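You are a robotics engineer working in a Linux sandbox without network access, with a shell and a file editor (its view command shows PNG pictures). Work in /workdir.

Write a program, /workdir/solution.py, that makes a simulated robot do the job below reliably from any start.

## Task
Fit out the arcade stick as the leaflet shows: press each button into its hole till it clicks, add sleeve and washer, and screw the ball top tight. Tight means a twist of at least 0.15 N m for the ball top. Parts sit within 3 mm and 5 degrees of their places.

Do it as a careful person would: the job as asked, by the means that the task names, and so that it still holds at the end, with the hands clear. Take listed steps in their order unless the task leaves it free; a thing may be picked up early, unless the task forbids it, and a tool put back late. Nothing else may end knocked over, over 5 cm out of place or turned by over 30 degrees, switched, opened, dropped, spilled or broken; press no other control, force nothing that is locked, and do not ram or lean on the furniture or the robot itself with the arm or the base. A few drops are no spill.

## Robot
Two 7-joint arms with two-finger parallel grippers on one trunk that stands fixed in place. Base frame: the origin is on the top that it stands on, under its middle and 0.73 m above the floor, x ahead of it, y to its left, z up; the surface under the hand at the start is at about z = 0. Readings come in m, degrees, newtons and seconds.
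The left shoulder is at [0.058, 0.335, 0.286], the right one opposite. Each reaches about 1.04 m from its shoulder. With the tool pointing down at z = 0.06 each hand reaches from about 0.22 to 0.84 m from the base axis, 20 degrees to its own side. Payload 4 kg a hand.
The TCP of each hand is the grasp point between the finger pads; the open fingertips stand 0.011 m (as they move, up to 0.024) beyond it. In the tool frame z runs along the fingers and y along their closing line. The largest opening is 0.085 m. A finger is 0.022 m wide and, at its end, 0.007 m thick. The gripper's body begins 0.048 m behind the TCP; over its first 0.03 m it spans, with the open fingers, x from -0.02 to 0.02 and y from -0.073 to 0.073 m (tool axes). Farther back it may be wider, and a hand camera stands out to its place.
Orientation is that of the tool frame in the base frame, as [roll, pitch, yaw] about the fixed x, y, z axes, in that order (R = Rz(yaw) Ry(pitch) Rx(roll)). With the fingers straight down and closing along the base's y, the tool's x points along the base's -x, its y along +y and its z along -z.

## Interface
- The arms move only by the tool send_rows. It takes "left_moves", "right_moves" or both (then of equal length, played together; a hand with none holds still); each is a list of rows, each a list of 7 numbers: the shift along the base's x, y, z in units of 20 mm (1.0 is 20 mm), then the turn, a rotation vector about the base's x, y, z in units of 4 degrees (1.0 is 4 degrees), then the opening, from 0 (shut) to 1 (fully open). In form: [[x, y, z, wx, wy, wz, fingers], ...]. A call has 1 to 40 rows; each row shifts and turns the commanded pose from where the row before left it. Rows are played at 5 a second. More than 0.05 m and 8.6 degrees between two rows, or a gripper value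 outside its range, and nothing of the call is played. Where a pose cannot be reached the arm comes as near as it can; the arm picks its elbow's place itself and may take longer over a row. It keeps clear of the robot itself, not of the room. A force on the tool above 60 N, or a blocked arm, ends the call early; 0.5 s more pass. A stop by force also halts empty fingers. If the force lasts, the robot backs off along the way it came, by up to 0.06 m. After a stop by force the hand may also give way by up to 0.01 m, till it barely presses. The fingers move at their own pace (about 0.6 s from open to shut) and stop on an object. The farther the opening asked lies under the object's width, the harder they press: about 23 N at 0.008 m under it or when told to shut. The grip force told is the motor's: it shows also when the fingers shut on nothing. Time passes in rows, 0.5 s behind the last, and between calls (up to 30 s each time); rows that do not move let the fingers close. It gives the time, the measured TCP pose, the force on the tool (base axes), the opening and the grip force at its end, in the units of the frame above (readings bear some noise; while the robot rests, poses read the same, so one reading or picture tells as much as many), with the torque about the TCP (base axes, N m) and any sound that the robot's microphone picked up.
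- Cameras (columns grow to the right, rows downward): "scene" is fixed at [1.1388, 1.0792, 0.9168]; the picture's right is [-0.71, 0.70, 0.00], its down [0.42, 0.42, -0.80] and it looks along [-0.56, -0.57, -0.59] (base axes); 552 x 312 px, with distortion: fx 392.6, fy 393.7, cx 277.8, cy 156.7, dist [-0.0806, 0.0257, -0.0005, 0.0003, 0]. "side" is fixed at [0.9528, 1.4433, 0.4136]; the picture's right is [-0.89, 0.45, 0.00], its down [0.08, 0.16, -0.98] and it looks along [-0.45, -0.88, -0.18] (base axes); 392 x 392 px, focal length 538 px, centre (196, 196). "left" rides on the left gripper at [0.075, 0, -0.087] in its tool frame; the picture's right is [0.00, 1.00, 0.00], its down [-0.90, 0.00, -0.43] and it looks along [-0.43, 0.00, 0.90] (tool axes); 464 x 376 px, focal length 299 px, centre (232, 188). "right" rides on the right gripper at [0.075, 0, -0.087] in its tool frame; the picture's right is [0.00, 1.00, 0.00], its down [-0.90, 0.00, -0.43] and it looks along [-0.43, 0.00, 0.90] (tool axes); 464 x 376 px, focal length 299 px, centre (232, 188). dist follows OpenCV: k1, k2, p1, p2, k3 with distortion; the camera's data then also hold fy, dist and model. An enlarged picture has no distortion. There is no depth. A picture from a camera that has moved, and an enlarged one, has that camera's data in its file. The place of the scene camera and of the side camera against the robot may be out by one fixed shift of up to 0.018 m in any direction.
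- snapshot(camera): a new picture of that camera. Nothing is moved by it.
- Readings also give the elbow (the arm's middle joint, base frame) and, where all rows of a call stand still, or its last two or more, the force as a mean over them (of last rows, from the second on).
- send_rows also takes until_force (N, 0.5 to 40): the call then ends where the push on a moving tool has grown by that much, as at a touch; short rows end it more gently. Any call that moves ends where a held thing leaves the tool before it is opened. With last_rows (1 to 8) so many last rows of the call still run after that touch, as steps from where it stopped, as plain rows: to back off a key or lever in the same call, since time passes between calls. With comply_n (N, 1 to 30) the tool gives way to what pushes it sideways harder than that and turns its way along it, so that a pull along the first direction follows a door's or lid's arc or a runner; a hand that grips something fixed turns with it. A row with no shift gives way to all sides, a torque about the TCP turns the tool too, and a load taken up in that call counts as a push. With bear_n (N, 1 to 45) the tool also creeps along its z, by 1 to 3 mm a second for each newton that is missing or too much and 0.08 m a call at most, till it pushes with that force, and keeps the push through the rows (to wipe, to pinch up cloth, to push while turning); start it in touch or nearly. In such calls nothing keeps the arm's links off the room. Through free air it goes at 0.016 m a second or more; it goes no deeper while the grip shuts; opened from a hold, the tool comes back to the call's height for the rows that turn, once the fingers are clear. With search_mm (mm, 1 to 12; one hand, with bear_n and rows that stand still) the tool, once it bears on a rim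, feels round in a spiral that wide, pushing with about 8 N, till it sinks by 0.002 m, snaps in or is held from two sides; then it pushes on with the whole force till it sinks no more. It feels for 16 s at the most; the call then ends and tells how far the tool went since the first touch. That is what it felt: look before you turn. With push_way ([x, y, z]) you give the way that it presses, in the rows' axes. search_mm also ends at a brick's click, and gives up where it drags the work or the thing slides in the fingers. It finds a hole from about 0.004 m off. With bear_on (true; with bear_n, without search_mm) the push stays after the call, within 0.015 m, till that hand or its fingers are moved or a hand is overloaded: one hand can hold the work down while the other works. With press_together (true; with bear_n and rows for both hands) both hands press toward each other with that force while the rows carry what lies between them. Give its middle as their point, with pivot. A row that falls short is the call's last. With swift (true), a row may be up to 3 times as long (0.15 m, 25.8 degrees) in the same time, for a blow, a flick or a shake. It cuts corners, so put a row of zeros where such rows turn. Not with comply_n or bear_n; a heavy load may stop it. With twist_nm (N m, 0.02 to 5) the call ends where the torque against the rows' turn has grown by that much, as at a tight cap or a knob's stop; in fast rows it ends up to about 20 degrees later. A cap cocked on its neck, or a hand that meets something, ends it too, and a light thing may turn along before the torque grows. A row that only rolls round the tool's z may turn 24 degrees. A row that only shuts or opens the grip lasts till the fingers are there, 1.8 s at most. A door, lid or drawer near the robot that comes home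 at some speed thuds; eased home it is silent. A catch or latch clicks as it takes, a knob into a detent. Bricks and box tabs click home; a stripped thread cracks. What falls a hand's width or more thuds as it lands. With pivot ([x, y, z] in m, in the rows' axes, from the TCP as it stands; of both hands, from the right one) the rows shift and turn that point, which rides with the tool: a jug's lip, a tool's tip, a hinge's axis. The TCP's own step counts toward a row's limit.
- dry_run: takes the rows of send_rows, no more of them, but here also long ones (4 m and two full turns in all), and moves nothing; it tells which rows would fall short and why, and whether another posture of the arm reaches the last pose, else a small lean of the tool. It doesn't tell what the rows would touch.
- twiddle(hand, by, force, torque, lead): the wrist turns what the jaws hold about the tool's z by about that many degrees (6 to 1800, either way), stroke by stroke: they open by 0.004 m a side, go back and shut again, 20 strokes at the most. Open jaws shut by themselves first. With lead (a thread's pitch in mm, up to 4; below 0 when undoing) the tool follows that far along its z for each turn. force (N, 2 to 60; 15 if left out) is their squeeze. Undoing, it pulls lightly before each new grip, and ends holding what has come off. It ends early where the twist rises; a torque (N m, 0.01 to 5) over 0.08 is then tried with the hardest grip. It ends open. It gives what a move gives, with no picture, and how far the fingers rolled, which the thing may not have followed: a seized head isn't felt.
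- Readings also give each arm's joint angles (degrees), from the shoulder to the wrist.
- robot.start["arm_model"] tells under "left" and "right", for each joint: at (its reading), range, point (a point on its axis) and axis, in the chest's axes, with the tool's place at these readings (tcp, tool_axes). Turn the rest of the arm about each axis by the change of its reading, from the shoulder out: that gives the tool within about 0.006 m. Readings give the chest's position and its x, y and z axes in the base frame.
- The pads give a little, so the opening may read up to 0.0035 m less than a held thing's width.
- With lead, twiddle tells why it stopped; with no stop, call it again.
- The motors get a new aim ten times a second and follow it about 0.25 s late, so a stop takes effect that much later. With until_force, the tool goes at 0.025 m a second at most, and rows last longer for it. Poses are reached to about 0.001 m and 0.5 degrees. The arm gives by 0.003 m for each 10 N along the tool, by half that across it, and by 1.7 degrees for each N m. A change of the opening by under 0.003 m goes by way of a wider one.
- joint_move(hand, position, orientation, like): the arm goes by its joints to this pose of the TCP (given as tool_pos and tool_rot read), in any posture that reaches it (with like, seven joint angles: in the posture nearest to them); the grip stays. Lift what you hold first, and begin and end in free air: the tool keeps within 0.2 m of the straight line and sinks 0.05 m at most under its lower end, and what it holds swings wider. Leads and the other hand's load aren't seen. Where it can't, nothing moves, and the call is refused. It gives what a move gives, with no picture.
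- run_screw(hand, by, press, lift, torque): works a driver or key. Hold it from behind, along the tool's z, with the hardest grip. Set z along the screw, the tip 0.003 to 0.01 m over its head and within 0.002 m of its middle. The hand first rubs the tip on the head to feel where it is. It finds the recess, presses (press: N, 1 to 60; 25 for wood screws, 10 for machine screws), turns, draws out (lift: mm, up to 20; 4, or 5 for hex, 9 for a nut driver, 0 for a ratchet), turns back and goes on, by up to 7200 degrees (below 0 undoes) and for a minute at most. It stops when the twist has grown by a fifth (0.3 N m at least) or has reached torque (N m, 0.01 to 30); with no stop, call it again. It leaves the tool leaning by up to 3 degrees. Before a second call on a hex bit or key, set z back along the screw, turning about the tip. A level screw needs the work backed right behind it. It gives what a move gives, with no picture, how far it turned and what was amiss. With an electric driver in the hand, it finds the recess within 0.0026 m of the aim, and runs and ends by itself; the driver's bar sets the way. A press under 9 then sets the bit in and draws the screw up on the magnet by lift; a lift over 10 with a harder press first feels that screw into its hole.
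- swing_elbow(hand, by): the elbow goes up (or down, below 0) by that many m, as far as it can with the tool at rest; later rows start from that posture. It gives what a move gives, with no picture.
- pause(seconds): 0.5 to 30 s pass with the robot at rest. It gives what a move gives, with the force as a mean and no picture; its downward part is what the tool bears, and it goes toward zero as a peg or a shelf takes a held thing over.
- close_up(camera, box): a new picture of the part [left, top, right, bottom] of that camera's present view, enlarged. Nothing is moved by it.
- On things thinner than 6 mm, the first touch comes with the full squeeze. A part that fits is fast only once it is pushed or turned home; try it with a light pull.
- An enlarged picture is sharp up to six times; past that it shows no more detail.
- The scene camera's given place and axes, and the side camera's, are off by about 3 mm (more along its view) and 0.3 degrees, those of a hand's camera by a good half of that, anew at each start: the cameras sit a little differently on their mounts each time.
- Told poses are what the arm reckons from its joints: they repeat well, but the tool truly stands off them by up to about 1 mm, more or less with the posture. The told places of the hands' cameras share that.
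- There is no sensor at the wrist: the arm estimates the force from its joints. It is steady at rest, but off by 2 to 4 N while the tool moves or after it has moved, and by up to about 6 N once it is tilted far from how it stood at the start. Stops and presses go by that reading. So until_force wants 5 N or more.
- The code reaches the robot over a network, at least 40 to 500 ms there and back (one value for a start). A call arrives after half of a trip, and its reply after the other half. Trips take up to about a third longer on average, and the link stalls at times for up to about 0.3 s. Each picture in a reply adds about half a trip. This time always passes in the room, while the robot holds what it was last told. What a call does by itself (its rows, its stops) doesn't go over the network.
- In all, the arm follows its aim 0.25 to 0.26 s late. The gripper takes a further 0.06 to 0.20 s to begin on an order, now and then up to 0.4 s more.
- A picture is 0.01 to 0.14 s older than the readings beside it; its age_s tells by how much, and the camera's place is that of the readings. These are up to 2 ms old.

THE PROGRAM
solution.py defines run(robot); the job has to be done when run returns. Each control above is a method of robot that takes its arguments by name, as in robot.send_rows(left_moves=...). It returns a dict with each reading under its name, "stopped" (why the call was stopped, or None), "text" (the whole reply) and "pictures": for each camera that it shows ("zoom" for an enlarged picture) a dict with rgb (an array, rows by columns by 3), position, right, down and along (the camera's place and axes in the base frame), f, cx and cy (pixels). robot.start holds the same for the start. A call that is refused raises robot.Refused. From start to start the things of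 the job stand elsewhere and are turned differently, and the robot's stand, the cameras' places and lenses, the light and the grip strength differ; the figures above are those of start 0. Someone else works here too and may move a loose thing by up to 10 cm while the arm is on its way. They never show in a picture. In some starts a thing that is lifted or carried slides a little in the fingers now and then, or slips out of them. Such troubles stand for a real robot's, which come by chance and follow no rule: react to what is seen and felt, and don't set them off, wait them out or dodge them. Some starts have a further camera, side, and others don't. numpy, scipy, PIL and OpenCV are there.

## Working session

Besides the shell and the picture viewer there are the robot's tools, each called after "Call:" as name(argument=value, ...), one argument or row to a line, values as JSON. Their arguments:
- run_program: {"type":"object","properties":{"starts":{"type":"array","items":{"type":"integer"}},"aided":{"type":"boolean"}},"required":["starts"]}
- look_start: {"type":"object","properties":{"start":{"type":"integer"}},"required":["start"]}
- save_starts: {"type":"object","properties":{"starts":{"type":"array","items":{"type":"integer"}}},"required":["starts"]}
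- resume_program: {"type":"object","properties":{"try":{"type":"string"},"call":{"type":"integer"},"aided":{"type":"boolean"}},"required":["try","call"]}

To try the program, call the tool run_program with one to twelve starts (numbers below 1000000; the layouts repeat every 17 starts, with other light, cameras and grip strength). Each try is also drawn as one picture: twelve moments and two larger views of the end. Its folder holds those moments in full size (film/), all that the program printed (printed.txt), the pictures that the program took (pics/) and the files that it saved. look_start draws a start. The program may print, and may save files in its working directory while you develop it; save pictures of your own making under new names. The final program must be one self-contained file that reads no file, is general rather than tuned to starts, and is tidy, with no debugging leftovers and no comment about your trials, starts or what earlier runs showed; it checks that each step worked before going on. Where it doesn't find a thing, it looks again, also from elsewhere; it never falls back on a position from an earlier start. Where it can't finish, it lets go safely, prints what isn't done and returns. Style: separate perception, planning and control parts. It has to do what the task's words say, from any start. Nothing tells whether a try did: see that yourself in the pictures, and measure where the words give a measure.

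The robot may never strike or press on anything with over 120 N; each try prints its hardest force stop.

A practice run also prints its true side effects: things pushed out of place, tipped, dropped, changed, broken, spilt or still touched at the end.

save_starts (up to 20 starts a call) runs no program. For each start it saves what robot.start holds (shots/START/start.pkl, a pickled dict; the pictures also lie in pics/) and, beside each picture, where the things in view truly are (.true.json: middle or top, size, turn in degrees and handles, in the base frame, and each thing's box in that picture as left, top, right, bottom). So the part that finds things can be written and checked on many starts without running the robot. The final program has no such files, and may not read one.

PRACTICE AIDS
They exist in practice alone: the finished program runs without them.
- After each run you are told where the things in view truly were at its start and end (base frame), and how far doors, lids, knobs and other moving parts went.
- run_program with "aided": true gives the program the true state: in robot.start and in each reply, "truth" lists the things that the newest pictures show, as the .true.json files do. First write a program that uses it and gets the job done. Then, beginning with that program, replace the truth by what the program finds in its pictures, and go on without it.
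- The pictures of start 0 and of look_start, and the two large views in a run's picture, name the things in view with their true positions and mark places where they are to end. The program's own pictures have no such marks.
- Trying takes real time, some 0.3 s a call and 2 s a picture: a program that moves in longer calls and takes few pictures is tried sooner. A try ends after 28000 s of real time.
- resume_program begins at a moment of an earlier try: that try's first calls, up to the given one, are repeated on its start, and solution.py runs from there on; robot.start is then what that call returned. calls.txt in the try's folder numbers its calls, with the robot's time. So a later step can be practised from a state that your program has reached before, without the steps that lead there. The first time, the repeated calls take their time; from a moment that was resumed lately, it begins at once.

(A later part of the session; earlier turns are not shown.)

View /workdir/tmp/a.png

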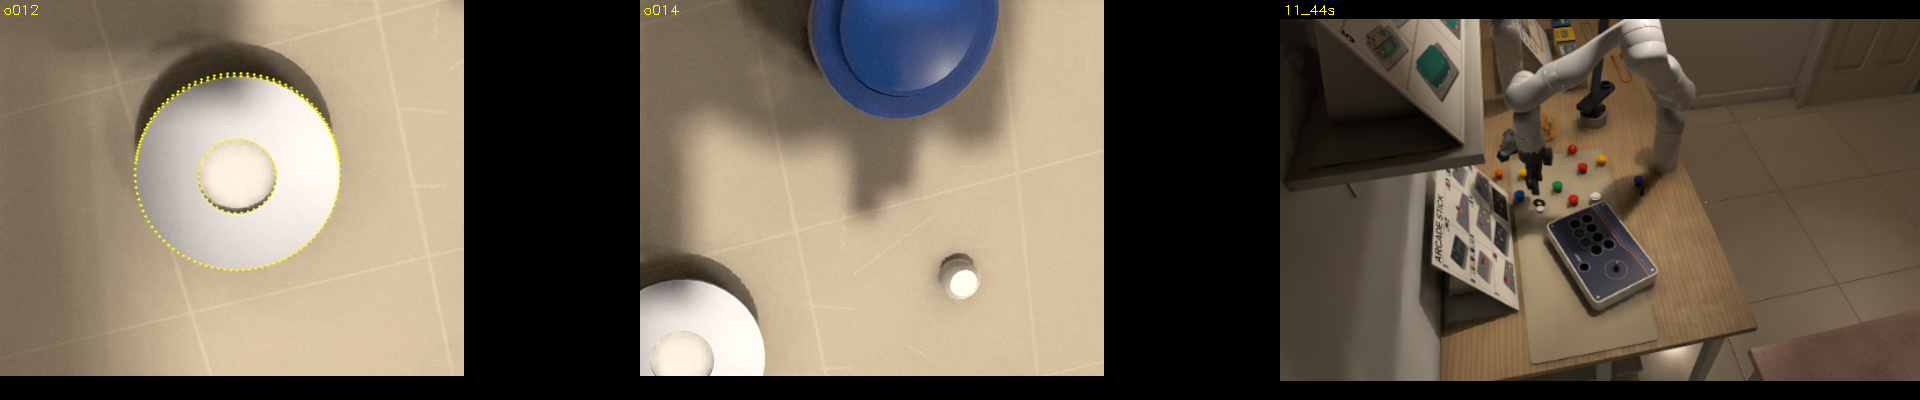

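```bash
cd /workdir && wc -l src/*.py && cat src/60_job.py
```

```text
   303 src/10_common.py
    97 src/20_view.py
   116 src/22_edges.py
   217 src/24_parts.py
   154 src/26_scene.py
   629 src/30_planning.py
   224 src/40_control.py
   253 src/50_lookout.py
   423 src/60_job.py
  2416 total
TRIES_PER_STEP = 16
SEARCHES_PER_STEP = 4
TIGHT = 0.28        # N m; well over the 0.15 that counts as tight
THREAD_PITCH = 1.0  # mm
LOOKING_GAP = 0.055  # the camera looks between the fingers


class Job:
    """Takes the leaflet's steps in their order, and checks each before it goes on."""

    def __init__(self, robot):
        self.world = World()
        self.rig = Rig(robot, self.world)
        self.lookout = Lookout(robot, self.rig)
        self.done = 0           # steps that are finished; a further fitted part is in place but not yet fast
        self.lost_at = None     # where a part was last seen that has gone missing since
        self.setbacks = 0       # in this step
        self.regrips = 0        # in this step
        self.misses = 0         # of the ball top on its stud
        self.tight = False      # whether the ball top has stood the twist

    @property
    def arm(self):
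        return self.rig.working

    def noise(self, count):
        """Random costs, so that a try after a setback differs from the one before."""
        return self.rig.rng.random(count) * min(0.8 * (self.setbacks + max(self.regrips - 2, 0)), 3)

    # ---- Getting hold of a part

    def doubt(self, part, why):
        """Forgets a loose part that is not as it was thought to be, so that it is looked for anew."""
        if part in self.world.loose:
            self.world.loose.remove(part)
        self.world.doubts.append(part.middle)
        self.lost_at = part.middle
        return Setback(why)

    def fitters(self, step):
        """Shoulders of the arms that can put in this step's part from a plain grip."""
        shape, found = SHAPES[step[0]], []
        for arm in (self.rig.working, self.rig.idle):
            obstacles = self.rig.obstacles(arm, other_posture=np.zeros(7))
            if any(plan_insertion(obstacles, arm.q, plain_grip(step[0], lean), step)
                   for lean in {0, min(shape.max_lean, 19), -min(shape.max_lean, 19)}):
                found.append(arm.chain.shoulder)
        return found or [self.arm.chain.shoulder]

    def plan_fetch(self, part, step):
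        """Grasps of a part, and whether it can go straight in from them or has to be set down in a better way."""
        rig, work, shoulders = self.rig, [part.centre, self.world.home(step).centre], self.fitters(step)

        def direct(arm, obstacles):
            if part.shape is BALL and part.tilt > 5:
                return []
            return plan_pick(obstacles, arm.q, part, part.shape.max_lean,
                             lambda held, q: plan_insertion(obstacles.without(part), q, held, step), self.noise)

        def to_table(obstacles, *tilts):
            return lambda held, q: plan_put_down(obstacles.without(part), q, held, shoulders, tilts, self.noise)

        def by_way_of_table(tilt):
            return lambda arm, obstacles: plan_pick(obstacles, arm.q, part, 135 if tilt else 90,
                                                    to_table(obstacles, tilt), self.noise)

        def into_the_open(arm, obstacles):
            return plan_pinch(obstacles, arm.q, part, to_table(obstacles, *part.shape.rests, part.tilt), self.noise)

        may_stay = any(shoulder is self.arm.chain.shoulder for shoulder in shoulders)
        for switch in (False, True) if may_stay else (True,):
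            for plan in (direct, *map(by_way_of_table, part.shape.rests), into_the_open):
                grasps = rig.choose(plan, work, switch)
                if grasps:
                    return grasps, plan is direct
        raise self.doubt(part, "no arm can get hold of the part")

    def approach(self, part, step):
        """Brings the open fingers over a part, with a fresh look at it and at what lies around it."""
        looked_from, is_sure = None, False
        for _ in range(5):
            grasps, direct = self.plan_fetch(part, step)
            arm = self.arm
            if looked_from is None and not arm.mount.any() and self.lookout.calibrate():
                continue
            grasp = grasps[self.rig.reach(arm, [g.reach for g in grasps])]
            if is_sure or (looked_from and length(looked_from.p - arm.pose.p) < 0.025
                           and length(rotvec_of(looked_from.R.T @ arm.pose.R)) < 0.6):
                return part, grasp, direct
            if arm.gap < LOOKING_GAP - 0.002:
                arm.set_gap(LOOKING_GAP)
            seen = self.lookout.confirm(part)
            if seen is None:
                raise self.doubt(part, "the part is not where it was")
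            shift = length(seen.middle - part.middle)
            if shift > 0.008 and (part.shape is BALL or part.shape is SLEEVE and seen.tilt > 45):
                raise Setback("the part has moved")
            if looked_from is None:
                self.lookout.scan(near=seen.middle)
            is_sure = looked_from is not None and shift < 0.004
            part, looked_from = seen, arm.pose
        raise self.doubt(part, "the hand found no steady way to the part")

    def pick(self, part, grasp):
        arm, world, (least, most) = self.arm, self.world, grasp.widths
        arm.set_gap(most + APPROACH_PLAY)
        hover, goal = arm.aim, arm.corrected(grasp.reach.pose)
        touched = arm.feel(goal.shifted(0.003 * UP), 7.0) or arm.feel(goal.shifted(-0.006 * grasp.low * UP), step=0.001)
        if touched and (arm.aim.p - goal.p)[2] > (0.005 if grasp.low else 0.002):
            arm.move(hover)
            raise self.doubt(part, "the fingers met something on their way down")
        if touched:
            arm.move(arm.aim.shifted((tip_reach(least) - tip_reach(arm.gap) + 0.0003) * UP))
        arm.set_gap(0)
        if not least - 0.0045 < arm.gap < most + 0.003:
            arm.set_gap(most + APPROACH_PLAY)
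            arm.move(hover)
            raise self.doubt(part, "the fingers did not close on the part")
        world.loose.remove(part)
        if part.tilt < 1 and part.shape is not WASHER and not world.over_case(part.centre):
            world.level.append(part.centre[:2])
        arm.held = grasp.held
        arm.move(hover, step=0.008)
        self.lookout.check_grip()

    def put_down(self, step):
        """Sets the held part on a free and level spot, as upright as the grip allows."""
        arm, rig = self.arm, self.rig
        reaches = plan_put_down(rig.obstacles(arm), arm.q, arm.held, self.fitters(step),
                                (*arm.held.shape.rests, arm.load.tilt), self.noise)
        if not reaches:
            raise Setback("there is no place to set the part down")
        reach = reaches[rig.reach(arm, reaches)]
        target = arm.held.out_of_frame(reach.pose)
        self.lookout.check_grip()
        hover, goal = arm.aim, arm.corrected(pose_for(arm.held, target, reach.pose.R))
        if not arm.feel(goal.shifted(0.005 * UP), 7.0):
            arm.feel(goal.shifted(-0.011 * UP), 5.0, step=0.0012)
        elif (arm.aim.p - goal.p)[2] > 0.009:
            arm.move(hover)
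            self.world.level = [spot for spot in self.world.level if length(spot - target.centre[:2]) > 0.04]
            raise Setback("something lies where the part was to be set down")
        self.let_go()
        arm.move(hover, step=0.008)

    def let_go(self):
        part = self.arm.load
        self.arm.release(max(self.arm.gap, part.shape.width) + RELEASE_PLAY)
        self.lookout.add_part(part)

    # ---- Putting it in

    def height(self):
        """Of the held part's grip point over the panel."""
        return self.world.case.to_local(self.arm.load.centre)[2]

    def carry(self, step):
        """Takes the held part over its place; tells whether the grip allows it to be put in."""
        arm = self.arm
        for _ in range(4):
            reaches = self.rig.choose(lambda _, obstacles: plan_insertion(obstacles, arm.q, arm.held, step),
                                      [self.world.home(step).centre], switch=False)
            if not reaches:
                return False
            self.rig.reach(arm, reaches)
            self.lookout.check_grip()
            if self.lookout.track_case() and angle_between(arm.load.axis, self.world.case.R[:, 2]) < 9:
                return True
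        raise Setback("the part could not be brought over its place")

    def line_up(self, step):
        """Brings the held part, by sight, to just over its hole or the stud."""
        arm, height = self.arm, FITTINGS[self.arm.held.shape].entry + 0.005
        for _ in range(3):
            arm.move(arm.corrected(pose_for(arm.held, self.world.home(step, height), arm.pose.R)))
            self.lookout.check_grip()
            if not self.lookout.track_case():
                raise Setback("the case has moved")
            if length(arm.load.centre - self.world.home(step, height).centre) < 0.0015:
                break
        arm.move(arm.corrected(pose_for(arm.held, self.world.home(step, height - 0.002), arm.pose.R)))

    def insert(self, step):
        """Lowers the held part into its hole or onto the shaft; tells whether it went in."""
        arm, fitting, normal = self.arm, FITTINGS[self.arm.held.shape], self.world.case.R[:, 2]
        for _ in range(3):
            self.line_up(step)
            goal = release_pose(self.rig.obstacles(arm), arm.q, arm.held, step, arm.pose.R)
            if goal is None:
                return False
            over, goal = arm.aim, arm.corrected(goal)
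            arm.feel(goal, step=0.002)
            if self.height() > fitting.caught:
                arm.search(-normal, 3)
                if self.height() < fitting.caught and arm.held.shape is not BALL:
                    arm.feel(arm.aim.shifted(normal * min((goal.p - arm.aim.p) @ normal, -0.0002)), step=0.002)
            if self.height() < fitting.caught:
                return True
            arm.move(over, step=0.004)
        self.misses += arm.held.shape is BALL
        return False

    def leave_in_place(self, step):
        """Lets go of the part that has gone in; from now on it counts as part of the case."""
        arm, shape = self.arm, self.arm.held.shape
        if shape is BALL:
            off_axis = arm.pose.R[:, 0] * arm.held.centre[0]
            self.world.fitted.append(arm.load.in_frame(self.world.case))
            if length(off_axis) > 0.0008:
                arm.release(shape.width + RELEASE_PLAY)
                arm.move(arm.aim.shifted(off_axis))
            self.twist()
        else:
            self.world.fitted.append(self.world.home(step).in_frame(self.world.case))
            arm.release(shape.width + RELEASE_PLAY)
        arm.move(arm.aim.shifted(0.045 * self.world.case.R[:, 2]), step=0.008)

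    # ---- Making it fast

    def not_in_place(self, step, seen):
        """Takes the last fitted part back among the loose ones, as it was seen or as lost."""
        self.world.fitted.pop()
        if seen is None or self.lookout.add_part(seen) is None:
            self.lost_at = self.world.home(step).centre
        return Setback("the part is not in its place")

    def press(self, step):
        """Presses a button that rests in its hole till it clicks."""
        rig, world = self.rig, self.world
        reaches = rig.choose(lambda arm, obstacles: plan_press(obstacles, arm.q, world.home(step)), [world.case.p])
        if not reaches:
            raise Setback("no arm can press the button")
        arm, planned = self.arm, world.home(step)
        rig.rise(arm)
        arm.set_gap(0)
        for _ in range(3):
            reach = reaches[rig.reach(arm, reaches)]
            if self.lookout.track_case():
                break
        if length(world.home(step).centre - planned.centre) > 0.005:
            raise Setback("the case has moved")
        seen, home = self.lookout.check_place(step), world.home(step)
        offset = seen and home.frame.to_local(seen.centre)
        if seen is None or length(offset[:2]) > 0.004 or offset[2] > 0.016 or angle_between(seen.axis, home.axis) > 16:
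            raise self.not_in_place(step, seen)
        hover, top = arm.aim, arm.corrected(reach.pose.shifted(home.centre - planned.centre))
        arm.sounds.clear()
        for force in (9, 22, 36):
            arm.move(top.shifted((max(offset[2], 0) + 0.005) * home.axis))
            arm.feel(top.shifted(-0.016 * home.axis), force, step=0.0015)
            if any("snap" in sound for sound in arm.sounds):
                arm.move(hover, step=0.008)
                return
        arm.move(hover, step=0.008)
        seen = self.lookout.check_place(step)
        if seen is None or length(seen.centre - home.centre) > 0.0015 or angle_between(seen.axis, home.axis) > 4:
            raise Setback("the button did not click")

    def look_at_place(self, step):
        """The part of this step as it sits, from up to three sides; raises a setback unless it is near its place."""
        views, seen = [], None
        for _ in range(3):
            home = self.world.home(step)
            if self.lookout.look_at(home.centre, (0.22, 0.28, 0.34), 35, views):
                views.append(self.arm.snapshot())
                self.lookout.track_case()
                seen, home = self.lookout.check_place(step) or seen, self.world.home(step)
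                slack = 0.007 if home.shape is BALL else 0.0025
                if seen and length(seen.centre - home.centre) < slack and angle_between(seen.axis, home.axis) < 10:
                    return seen
        raise self.not_in_place(step, seen)

    def twist(self):
        """Screws the ball top down till a further try no longer turns it."""
        self.tight = False
        for _ in range(8):
            rolled = self.arm.twiddle(1800, TIGHT, THREAD_PITCH)
            if rolled is not None and rolled < 45:
                self.tight = True
                break
        self.arm.set_gap(BALL.width + APPROACH_PLAY + 0.004)

    def screw(self, step):
        """Checks the ball top; if it is on its stud but not tight, takes hold of it again and turns it on."""
        seen = self.look_at_place(step)
        if self.tight and length(seen.centre - self.world.home(step).centre) < 0.0025:
            return
        held, world = plain_grip("ball", 0), self.world
        reaches = self.rig.choose(
            lambda arm, obstacles: plan_insertion(obstacles.without(seen), arm.q, held, step), [world.case.p])
        if reaches:
            arm = self.arm
            arm.set_gap(BALL.width + APPROACH_PLAY)
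            self.rig.reach(arm, reaches)
            hover = arm.aim
            if self.lookout.track_case():
                target = world.home(step, world.case.to_local(seen.centre)[2])
                if not arm.feel(arm.corrected(pose_for(held, target, arm.pose.R)), 7.0):
                    self.twist()
                arm.move(Pose(hover.p, arm.aim.R), step=0.008)
        raise Setback("the ball top had to be turned again")

    # ---- The steps

    def find(self, step):
        """Looks for the step's part, unless it is known. One that turns up in the step's place is left there."""
        world, home = self.world, self.world.home(step)
        if self.lost_at is None and world.loose_ones(home.kind):
            return
        first, self.lost_at = [] if self.lost_at is None else [self.lost_at * [1, 1, 0] + 0.02 * UP], None
        self.lookout.search([home.kind], first, fallen=True)
        if not world.loose_ones(home.kind):
            world.loose.clear()
            world.doubts.clear()
            raise Setback("the part was not found")
        for part in world.loose_ones(home.kind):
            if length(part.middle - home.middle) < 0.009:
                world.loose.remove(part)
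                world.fitted.append(home.in_frame(world.case))
                return

    def next_part(self, step):
        """The loose part that is best taken for a step, with its attitude made sure of; the panel is cleared first."""
        world, parts = self.world, self.world.loose_ones(step[0])
        costs = [p.tilt / 90 + length(p.centre - world.case.p) + 12 * max(0.66 - p.score, 0)
                 - 6 * world.over_case(p.centre) for p in parts]
        part = parts[np.argmin(costs + self.noise(len(parts)))]
        if part.shape is SLEEVE and 45 < part.tilt < 135:
            return self.lookout.inspect_sleeve(part)
        if part.shape is BALL:
            part = self.lookout.inspect_ball(part)
            if self.misses and part.tilt < 5:
                self.misses = 0
                return world.replace(part, Part(part.kind, part.centre, direction(0, 70), part.score))
        return part

    def attempt(self, step):
        """Takes a step on from however far it has got; tells whether it is finished."""
        self.lookout.case_is_fresh = False
        if len(self.world.fitted) == self.done and self.arm.held is None:
            self.find(step)
        if len(self.world.fitted) == self.done:
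            direct = True
            if self.arm.held is None:
                part, grasp, direct = self.approach(self.next_part(step), step)
                self.pick(part, grasp)
            if not (direct and self.carry(step) and self.insert(step)):
                self.put_down(step)
                self.regrips += 1
                return False
            self.leave_in_place(step)
        shape = SHAPES[step[0]]
        if shape is BALL:
            self.screw(step)
        elif shape in (SLEEVE, WASHER):
            self.look_at_place(step)
        else:
            self.press(step)
        return True

    def note_slip(self, step):
        """A part that slipped right over its place may have dropped into it; any other has to be looked for."""
        lost, home = self.arm.load, self.world.home(step)
        self.arm.held = None
        if length((lost.centre - home.centre)[:2]) < 0.012:
            self.world.fitted.append(home.in_frame(self.world.case))
        else:
            self.lost_at = lost.centre

    def take_step(self, step):
        self.setbacks = self.regrips = self.lookout.vain_searches = 0
        self.world.doubts.clear()
        for _ in range(TRIES_PER_STEP):
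            try:
                if self.attempt(step):
                    return True
            except Setback as setback:
                print(f"Step {self.done + 1} ({step[0]}): {setback}.")
                self.setbacks += 1
                if isinstance(setback, Slipped):
                    self.note_slip(step)
            if self.lookout.vain_searches == SEARCHES_PER_STEP:
                break
        return False

    def prepare(self):
        """Finds the leaflet, the case and the parts."""
        world = self.world
        self.lookout.locate_leaflet()
        self.rig.park(self.rig.idle, [world.leaflet.to_world([u, v, 0]) for u, v in NEAR_AIMS])
        self.lookout.measure_leaflet()
        self.lookout.locate_case()
        self.lookout.calibrate()
        self.lookout.search(SHAPES)

    def withdraw(self):
        """Sets down what may still be held and takes the hands clear."""
        arm = self.arm
        try:
            if arm.held is not None:
                try:
                    self.put_down(STEPS[self.done])
                except Setback:
                    arm.feel(arm.aim.shifted((-0.005 - arm.load.lowest) * UP), 5.0)
                    self.let_go()
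            self.rig.park(arm, [self.world.case.p if self.world.case else arm.pose.p])
        except Setback as setback:
            print(f"The hand stays where it is: {setback}.")

    def run(self):
        try:
            self.prepare()
            while self.done < len(STEPS) and self.take_step(STEPS[self.done]):
                self.done += 1
        except Setback as setback:
            print(f"Cannot begin: {setback}.")
        self.withdraw()
        undone = [step[0] for step in STEPS[self.done:]]
        print("Not done: " + ", ".join(undone) if undone else "The arcade stick is fitted out.")


def run(robot):
    Job(robot).run()
```

```bash
cd /workdir && cat src/10_common.py src/40_control.py
```

```text
"""Fit out the arcade stick: nine snap-in buttons, shaft sleeve, dust washer and ball top.

The file has five parts: what the things look like, perception, planning, control and the job.
Lengths are in metres, and angles in radians unless a name or a comment says degrees.
"""
import re
from dataclasses import dataclass, field, replace
from functools import cached_property

import cv2
import numpy as np
from scipy import ndimage
from scipy.signal import fftconvolve
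from scipy.sparse.csgraph import dijkstra
from scipy.spatial.transform import Rotation

# ======================================================================================
# Geometry and the things of the job
# ======================================================================================

UP = np.array([0.0, 0.0, 1.0])


def unit(v):
    v = np.asarray(v, float)
    return v / np.maximum(np.linalg.norm(v, axis=-1, keepdims=True), 1e-12)


def length(v):
    return np.linalg.norm(v, axis=-1)


def turn(rotvec):
    """Rotation matrices from rotation vectors."""
    return Rotation.from_rotvec(rotvec).as_matrix()


def spin(axis, angles):
    """Rotation matrices about one axis, for many angles."""
    k = np.cross(np.eye(3), axis)
    angles = np.asarray(angles, float)[..., None, None]
    return np.eye(3) + np.sin(angles) * k + (1 - np.cos(angles)) * (k @ k)


def rotvec_of(matrix):
    return Rotation.from_matrix(matrix).as_rotvec()


def angle_between(a, b):
    """In degrees."""
    return np.degrees(np.arccos(np.clip(np.sum(unit(a) * unit(b), -1), -1, 1)))


def frame_about(axis):
    """A rotation whose third column is the axis."""
    z = unit(axis)
    x = unit(np.cross([0.0, 1.0, 0.0] if abs(z[2]) > 0.7 else UP, z))
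    return np.column_stack([x, np.cross(z, x), z])


def align(a, b):
    """The shortest rotation that takes direction a to direction b."""
    normal = np.cross(a, b)
    if length(normal) < 1e-9:
        normal = frame_about(a)[:, 0]
    return turn(unit(normal) * np.radians(angle_between(a, b)))


def direction(azimuth, tilt):
    """Unit vector that leans from the vertical by tilt toward azimuth (both in degrees)."""
    a, t = np.radians(azimuth), np.radians(tilt)
    return np.array([np.cos(a) * np.sin(t), np.sin(a) * np.sin(t), np.cos(t)])


def table_grid(low, high, cell):
    x, y = np.meshgrid(np.arange(low[0], high[0], cell), np.arange(low[1], high[1], cell), indexing="ij")
    return np.stack([x, y, np.zeros_like(x)], -1)


@dataclass(frozen=True, eq=False)
class Pose:
    """A frame: its origin p and its axes R (columns)."""
    p: np.ndarray
    R: np.ndarray

    def to_world(self, points):
        return self.p + np.asarray(points) @ self.R.T

    def to_local(self, points):
        return (np.asarray(points) - self.p) @ self.R

    def shifted(self, by):
        return Pose(self.p + by, self.R)


class Shape:
    """A solid of revolution, given in mm. Heights run along its axis from the point where it is gripped."""

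    def __init__(self, profile, rims, bite, rests, max_lean):
        self.profile = np.array(profile) / 1000             # corners (radius, height) from the bottom up
        self.rims = np.reshape(rims, (-1, 2)) / 1000        # the circles that show as edges
        self.bite = bite / 1000                             # how far the fingertips reach past the grip point
        self.rests = rests                                  # degrees from upright at which it stays lying
        self.max_lean = max_lean                            # degrees that the tool may lean while fitting it
        self.radius = self.profile[:, 0].max()
        self.width = 2 * self.radius
        self.bottom, self.top = self.profile[[0, -1], 1]
        self.walls = [(a, b) for a, b in zip(self.profile, self.profile[1:]) if b[1] > a[1]]


def button_shape(flange):
    body, plunger = flange - 2.1, flange - 4.1
    foot = [(body - 2, -25.5), (body, -22.7)]
    collar = [(body, -1.5), (flange, -1.5), (flange, 1.4), (flange - 0.9, 2.3), (plunger + 0.3, 2.3)]
    cap = [(plunger, 5.1), (plunger - 1.1, 5.9)]
    return Shape(foot + collar + [(plunger, 2.3)] + cap, rims=foot + collar + cap, bite=4.5, rests=(0, 86), max_lean=30)


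BIG_BUTTON, START_BUTTON = button_shape(16.5), button_shape(13.5)
SLEEVE = Shape([(6.55, -25), (6.55, 6.3), (5.85, 7)], rims=[(4.8, -25), (6.55, -25), (6.55, 6.3), (5.85, 7), (4.8, 7)],
               bite=6, rests=(0, 90), max_lean=50)
WASHER = Shape([(19, -1), (19, 1)], rims=[(19, -1), (19, 1), (7.2, 1)], bite=3.5, rests=(0,), max_lean=20)
BALL = Shape([(17.5, -16.5), (17.5, 17.5)], rims=[], bite=9, rests=(0, 65, 90), max_lean=0)
SHAPES = dict(red=BIG_BUTTON, yellow=BIG_BUTTON, green=BIG_BUTTON, blue=BIG_BUTTON, white=BIG_BUTTON,
              start=START_BUTTON, sleeve=SLEEVE, washer=WASHER, ball=BALL)

MAT_THICKNESS = 0.006
CASE_HALF = np.array([0.145, 0.098])
CASE_HEIGHT = 0.052
PANEL_HEIGHT = MAT_THICKNESS + CASE_HEIGHT
STUD_TOP = 0.035    # over the panel

# The printed rings on the panel (x, y, radius), in the case's frame, which has z = 0 on the panel.
RINGS = np.array([[-82, 0, 29.6], [-34, 70, 15.05],
                  [-2, 14, 17.75], [34, 28, 17.75], [70, 28, 17.75], [106, 22, 17.75],
                  [-2, -25, 17.75], [34, -11, 17.75], [70, -11, 17.75], [106, -17, 17.75]]) / 1000
STICK = 0

# The leaflet's steps in order: the kind of part, its ring, and the height of its grip point when home.
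STEPS = (("start", 1, 0.002),
         ("red", 2, 0.002), ("yellow", 3, 0.002), ("green", 4, 0.002), ("blue", 5, 0.002),
         ("white", 6, 0.002), ("blue", 7, 0.002), ("red", 8, 0.002), ("yellow", 9, 0.002),
         ("sleeve", STICK, 0.019), ("washer", STICK, 0.001), ("ball", STICK, 0.0425))

# The leaflet's frame lies in the middle of its lower edge, x along that edge and y toward the wall.
LEAFLET_HALF_WIDTH = 0.21
LEAFLET_TOP = np.array([0.0, 0.159, 0.265])
# Its drawings: left, right, bottom and top in mm from the lower left corner, and how dark each is.
LEAFLET_DRAWINGS = ((34, 116, 192, 241, 1), (153, 272, 179, 215, 0.6), (300, 387, 192, 241, 0.5),
                    (32, 118, 103, 152, 0.5), (176, 274, 90, 147, 0.6), (310, 410, 90, 147, 0.6),
                    (39, 135, 6, 49, 0.6), (149, 253, 15, 78, 1), (290, 389, 5, 72, 1))


@dataclass(eq=False)
class Part:
    kind: str
    centre: np.ndarray      # the grip point
    axis: np.ndarray
    score: float = 0.0      # the share of its edges that were found in the picture
    shown: float = 0.0      # mm of its edges that the picture should show

    def evidence(self, charge=0.3):
        """The length of edge that was found, less a charge on all that was looked for."""
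        return self.shown * (self.score - charge)

    def turned_to(self, axis):
        """The same part, turned about its middle."""
        return Part(self.kind, self.middle - axis * (self.shape.bottom + self.shape.top) / 2, axis, self.score)

    def flipped(self):
        return self.turned_to(-self.axis)

    @property
    def shape(self):
        return SHAPES[self.kind]

    @cached_property
    def frame(self):
        return Pose(self.centre, frame_about(self.axis))

    @property
    def middle(self):
        return self.centre + self.axis * (self.shape.bottom + self.shape.top) / 2

    @property
    def tilt(self):
        return angle_between(self.axis, UP)

    def overhang(self, way):
        """How far it stands out from its grip point in a direction."""
        if self.shape is BALL:
            return BALL.radius
        along = self.axis @ way
        return (self.shape.profile @ [np.sqrt(max(1 - along ** 2, 0)), along]).max()

    @property
    def lowest(self):
        """Height of its lowest point."""
        return self.centre[2] - self.overhang(-UP)

    @property
    def span(self):
        """Its extent along y, which for a held part is the fingers' closing line."""
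        return self.overhang([0, 1, 0]) + self.overhang([0, -1, 0])

    def in_frame(self, pose):
        return Part(self.kind, pose.to_local(self.centre), self.axis @ pose.R, self.score)

    def out_of_frame(self, pose):
        return Part(self.kind, pose.to_world(self.centre), pose.R @ self.axis, self.score)


CELL = 0.004
TABLE = table_grid((-0.4, -0.8), (1.2, 1.2), CELL) + MAT_THICKNESS * UP


class Heap:
    """The cloth on the table, mapped on the grid TABLE. It hides table behind it, so one look at bare table counts."""
    HEIGHT = 0.11
    AREAS = (0.004, 0.06)       # the least and the most that it may cover, in square metres

    def __init__(self):
        self.covered, self.bare = np.zeros((2, *TABLE.shape[:2]), bool)
        self.outside = np.ones(TABLE.shape[:2], np.float32)

    def add(self, covered, bare):
        self.covered, self.bare = self.covered | covered, self.bare | bare
        heap = ndimage.binary_opening(ndimage.binary_fill_holes(self.covered & ~self.bare), iterations=2)
        if heap.sum() * CELL ** 2 > self.AREAS[0]:
            cells = ndimage.distance_transform_edt(~heap) - ndimage.distance_transform_edt(heap)
            self.outside = (CELL * cells).astype(np.float32)

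    def distance(self, points):
        """A rough distance to the heap, which is taken to rise steeply from a low rim."""
        outside = sample(self.outside, (points - TABLE[0, 0])[..., 1::-1] / CELL)
        return np.maximum(0.45 * np.maximum(points[..., 2] - 0.02, 0) + 0.9 * outside, points[..., 2] - self.HEIGHT)


@dataclass
class World:
    """What is known about the table. Perception fills it in and planning reads it."""
    case: Pose = None
    leaflet: Pose = None
    loose: list = field(default_factory=list)       # parts, in the base frame
    fitted: list = field(default_factory=list)      # parts, in the case's frame
    cloth: Heap = field(default_factory=Heap)
    level: list = field(default_factory=list)       # spots seen to be bare and level
    table: list = field(default_factory=list)       # spots where things have stood, so there is table there
    doubts: list = field(default_factory=list)      # points where a part was seen that could not be taken

    @property
    def parts(self):
        return self.loose + [part.out_of_frame(self.case) for part in self.fitted]

    def loose_ones(self, kind):
        return [part for part in self.loose if part.kind == kind]

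    def missing(self, kind):
        return sum(step[0] == kind for step in STEPS) - sum(part.kind == kind for part in self.loose + self.fitted)

    def replace(self, old, new):
        self.loose[self.loose.index(old)] = new
        return new

    def home(self, step, height=None):
        """Where the part of this step belongs, or its pose with the grip point at another height over the panel."""
        kind, ring, seated = step
        return Part(kind, np.r_[RINGS[ring, :2], seated if height is None else height], UP).out_of_frame(self.case)

    def floor_under(self, part):
        if self.over_case(part.centre):
            return self.case.to_world(self.case.to_local(part.centre) * [1, 1, 0])[2]
        return MAT_THICKNESS if part.lowest > MAT_THICKNESS / 2 else 0.0

    def over_case(self, points, border=0.0):
        if self.case is None:
            return np.zeros(np.shape(points)[:-1], bool)
        return (np.abs(self.case.to_local(points)[..., :2]) < CASE_HALF + border).all(-1)


# The gripper, in the tool frame.
FULL_GAP = 0.0852
FINGER_HALF_WIDTH = 0.011
CAMERA_PLACE = np.array([0.075, 0.0, -0.087])
CAMERA_AXES = np.array([[0.0, 1.0, 0.0], [-0.9021, 0.0, -0.4316], [-0.4316, 0.0, 0.9021]])


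def tip_reach(gap):
    """How far the fingertips stand beyond the TCP; the fingers swing on parallel links."""
    return np.sqrt(0.05715 ** 2 - (gap / 2 - 0.0049) ** 2) - 0.03274


def finger_boxes(gap):
    """Lower and upper corners of boxes that make up the two fingers."""
    y, z, w = gap / 2, tip_reach(gap), FINGER_HALF_WIDTH
    one = np.array([[[-w, y, z - 0.038], [w, y + 0.007, z]],
                    [[-w, y + 0.007, z - 0.04], [w, y + 0.0135, z - 0.006]],
                    [[-0.019, max(y - 0.012, min(y, 0.007)), z - 0.075], [0.019, y + 0.032, z - 0.04]]])
    other = one.copy()
    other[:, :, 1] = -one[:, ::-1, 1]
    return np.concatenate([one, other])


# ======================================================================================
# Control
# ======================================================================================

class Setback(Exception):
    """A step went wrong in a way that a fresh look and another try may mend."""


class Slipped(Setback):
    """The held part left the fingers."""


class Arm:
    """One arm with its gripper and camera. Rows are relative, so it keeps the commanded pose."""

    def __init__(self, robot, name):
        self.robot, self.name, self.reading = robot, name, robot.start
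        chest = Pose(np.array(robot.start["chest position"]), np.transpose(robot.start["chest axes"]))
        self.chain = Chain(robot.start["arm_model"][name], chest)
        self.aim = self.pose
        self.opening = float(np.clip(self.gap / FULL_GAP, 0, 1))
        self.mount = np.zeros(6)    # shift and turn of the camera on its mount; zero till it is measured
        self.held = None            # the part in the fingers, in the tool frame
        self.sounds = []

    @property
    def pose(self):
        axes = Rotation.from_euler("xyz", self.reading[self.name + "_tool_rot"], degrees=True)
        return Pose(np.array(self.reading[self.name + "_tool_pos"]), axes.as_matrix())

    @property
    def q(self):
        return np.radians(self.reading[self.name + "_joint angles"])

    @property
    def gap(self):
        return self.reading[self.name + "_finger_gap"]

    @property
    def load(self):
        """The held part, in the base frame."""
        return self.held.out_of_frame(self.pose)

    @property
    def spheres(self):
        return np.concatenate([hand_spheres(self.gap)] + ([load_spheres(self.held)] if self.held else []))

    def _take(self, reply):
        self.reading = reply
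        self.sounds += [line for line in reply["text"].splitlines() if line.startswith("heard")]
        if self.held is not None and ("left the tool" in reply["text"] or self.gap < self.held.shape.radius):
            self.aim = self.pose
            raise Slipped("the part slipped out of the fingers")

    def _rows(self, start, goal, step):
        shift, twist = goal.p - start.p, np.degrees(rotvec_of(goal.R @ start.R.T))
        count = int(np.clip(np.ceil(max(length(shift) / step, length(twist) / 6)), 1, 38))
        return [[*map(float, shift / count / 0.02), *map(float, twist / count / 4), self.opening]] * count

    def _still(self, count):
        return [[0.0] * 6 + [self.opening]] * count

    def _send(self, rows, **options):
        self._take(self.robot.send_rows(**{self.name + "_moves": rows}, **options))

    def settle(self):
        self._send(self._still(2))

    def corrected(self, goal):
        """The pose to command so that the tool comes to the goal; in free air it rests slightly off its aim."""
        return Pose(goal.p + self.aim.p - self.pose.p, goal.R @ self.pose.R.T @ self.aim.R)

    def move(self, goal, step=0.012):
        """Straight to a pose through free air."""
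        self._send(self._rows(self.aim, goal, step) + self._still(1))
        self.aim = goal
        if self.reading["stopped"] or "out of reach" in self.reading["text"]:
            self.aim = self.pose
            if length(self.pose.p - goal.p) > 0.004:
                raise Setback("the hand did not get where it was sent")

    def feel(self, goal, force=6.0, step=0.005):
        """Straight toward a pose till something is touched; tells whether it was."""
        start = self.aim
        self._send(self._rows(start, goal, step), until_force=force)
        text, way = self.reading["text"], unit(goal.p - start.p)
        self.aim = goal
        if "out of reach" in text or (self.reading["stopped"] and "row's line" not in text):
            self.aim = self.pose
            if length(self.pose.p - goal.p) > 0.003 and not self.reading["stopped"]:
                raise Setback("the hand did not get where it was sent")
        elif self.reading["stopped"]:
            self.aim = Pose(start.p + way * ((self.pose.p - start.p) @ way), goal.R)
        return bool(self.reading["stopped"])

    def search(self, way, width_mm, force=8.0):
        """Feels round in a spiral till the held part sinks onto its place."""
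        self._send(self._still(4), bear_n=force, search_mm=width_mm, push_way=[float(x) for x in way])
        self.aim = self.pose

    def set_gap(self, gap):
        """Opens or shuts the fingers and waits for them."""
        self.opening = float(np.clip(gap / FULL_GAP, 0, 1))
        self._send(self._still(3))

    def release(self, gap):
        self.held = None
        self.set_gap(gap)

    def joint_move(self, q, splits=3):
        """By the joints to a posture; tells whether the robot took the order.

        A refused move is split where the upper arm passes the vertical, or else in the middle.
        """
        goal, now = self.chain.pose(q), self.q
        try:
            reply = self.robot.joint_move(
                hand=self.name, position=[float(x) for x in goal.p], like=[float(x) for x in np.degrees(q)],
                orientation=[float(x) for x in Rotation.from_matrix(goal.R).as_euler("xyz", degrees=True)])
        except self.robot.Refused:
            share = now[1] / (now[1] - q[1]) if now[1] * q[1] < -0.002 else 0.5
            return splits > 0 and all(self.joint_move(x, splits - 1) for x in (now + share * (q - now), q))
        self._take(reply)
        self.aim = goal
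        if reply["stopped"] or length(self.pose.p - goal.p) > 0.004:
            self.aim = self.pose
            raise Setback("the arm was stopped on its way")
        return True

    def twiddle(self, degrees, torque, lead_mm):
        """Turns what lies between the fingers; gives the degrees after which the torque was met, or None."""
        self.held = None
        self._take(self.robot.twiddle(hand=self.name, by=degrees, torque=torque, lead=lead_mm))
        self.aim, self.opening = self.pose, float(np.clip(self.gap / FULL_GAP, 0, 1))
        rolled = re.search(r"fingers rolled: (-?[\d.]+)", self.reading["text"])
        return abs(float(rolled[1])) if rolled and "rose to the torque" in self.reading["text"] else None

    def _view(self, picture):
        return View(picture, self.mount, self.pose, self.gap)

    def snapshot(self):
        return self._view(self.robot.snapshot(camera=self.name)["pictures"][self.name])

    def close_up(self, point, half_size):
        """An enlarged picture of what lies within half_size of a point."""
        lens = self.robot.start["pictures"][self.name]
        size = np.array(lens["rgb"].shape[1::-1], float)
        x = CAMERA_AXES @ (self.pose.to_local(point) - CAMERA_PLACE)
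        depth = max(x[2], 0.03)
        half = size * np.clip(lens["f"] * half_size / depth / size[1], 1 / 12, 0.45)
        middle = np.clip([lens["cx"], lens["cy"]] + lens["f"] * x[:2] / depth, half, size - half)
        box = [float(v) for v in (*(middle - half), *(middle + half))]
        return self._view(self.robot.close_up(camera=self.name, box=box)["pictures"]["zoom"])


class Rig:
    """The two arms and their travel among the known things. One arm works while the other is parked."""

    def __init__(self, robot, world):
        self.world, self.rng = world, np.random.default_rng(0)
        self.working, self.idle = Arm(robot, "left"), Arm(robot, "right")

    def obstacles(self, arm, other_posture=None):
        other = self.idle if arm is self.working else self.working
        posture = other.q if other_posture is None else other_posture
        return Obstacles(self.world, arm.chain, other.chain.links(posture[None])[0], self.world.parts)

    def rise(self, arm):
        """Straight up to the height at which the hand may travel."""
        short = HOVER - lowest_point(arm.aim.p[None], arm.aim.R[None], arm.spheres)[0]
        if short > 0.006:
            arm.move(arm.aim.shifted(short * UP))

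    def follow(self, arm, posture):
        """Goes to a posture; tells whether there was a free way."""
        route = plan_route(self.obstacles(arm).with_floor(HOVER - 0.02), arm.q, posture, arm.spheres, self.rng)
        return route is not None and all(arm.joint_move(q) for q in route)

    def travel(self, arm, postures):
        """Goes to the first of the postures to which there is a free way, and gives its index."""
        self.rise(arm)
        for index, posture in enumerate(postures):
            if np.abs(posture - arm.q).max() < 0.01 or self.follow(arm, posture):
                return index
        self.step_back(arm)
        raise Setback("there is no free way for the arm")

    def step_back(self, arm):
        """Goes to some roomy posture near by, from which other ways may be free."""
        obstacles, postures = self.obstacles(arm).with_floor(HOVER - 0.02), arm.chain.rest_postures
        postures = postures[np.argsort(travel_time(postures, arm.q) + 4 * self.rng.random(len(postures)))[:100]]
        for posture in postures[obstacles.posture_clearance(postures, arm.spheres) > 0.04][:3]:
            if self.follow(arm, posture):
                return

    def reach(self, arm, reaches):
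        """Goes to the hover of one of the reaches and comes to rest there."""
        index = self.travel(arm, [r.hover for r in reaches])
        arm.settle()
        return index

    def parking(self, arm, work):
        other = self.idle if arm is self.working else self.working
        return plan_parking(self.obstacles(arm), arm.q, work, other.chain.shoulder)

    def park(self, arm, work):
        self.travel(arm, self.parking(arm, work))

    def choose(self, plan, work, switch=True):
        """Makes that arm the working one for which plan(arm, obstacles) finds something, and gives what it finds.

        work holds the places that the other arm has to leave free.
        """
        found = plan(self.working, self.obstacles(self.working))
        for arm, other in [(self.working, self.idle), (self.idle, self.working)][:1 + switch]:
            if not found:
                postures = self.parking(other, work)
                if plan(arm, self.obstacles(arm, postures[0])):
                    self.travel(other, postures)
                    self.working, self.idle = arm, other
                    found = plan(arm, self.obstacles(arm))
        return found
```

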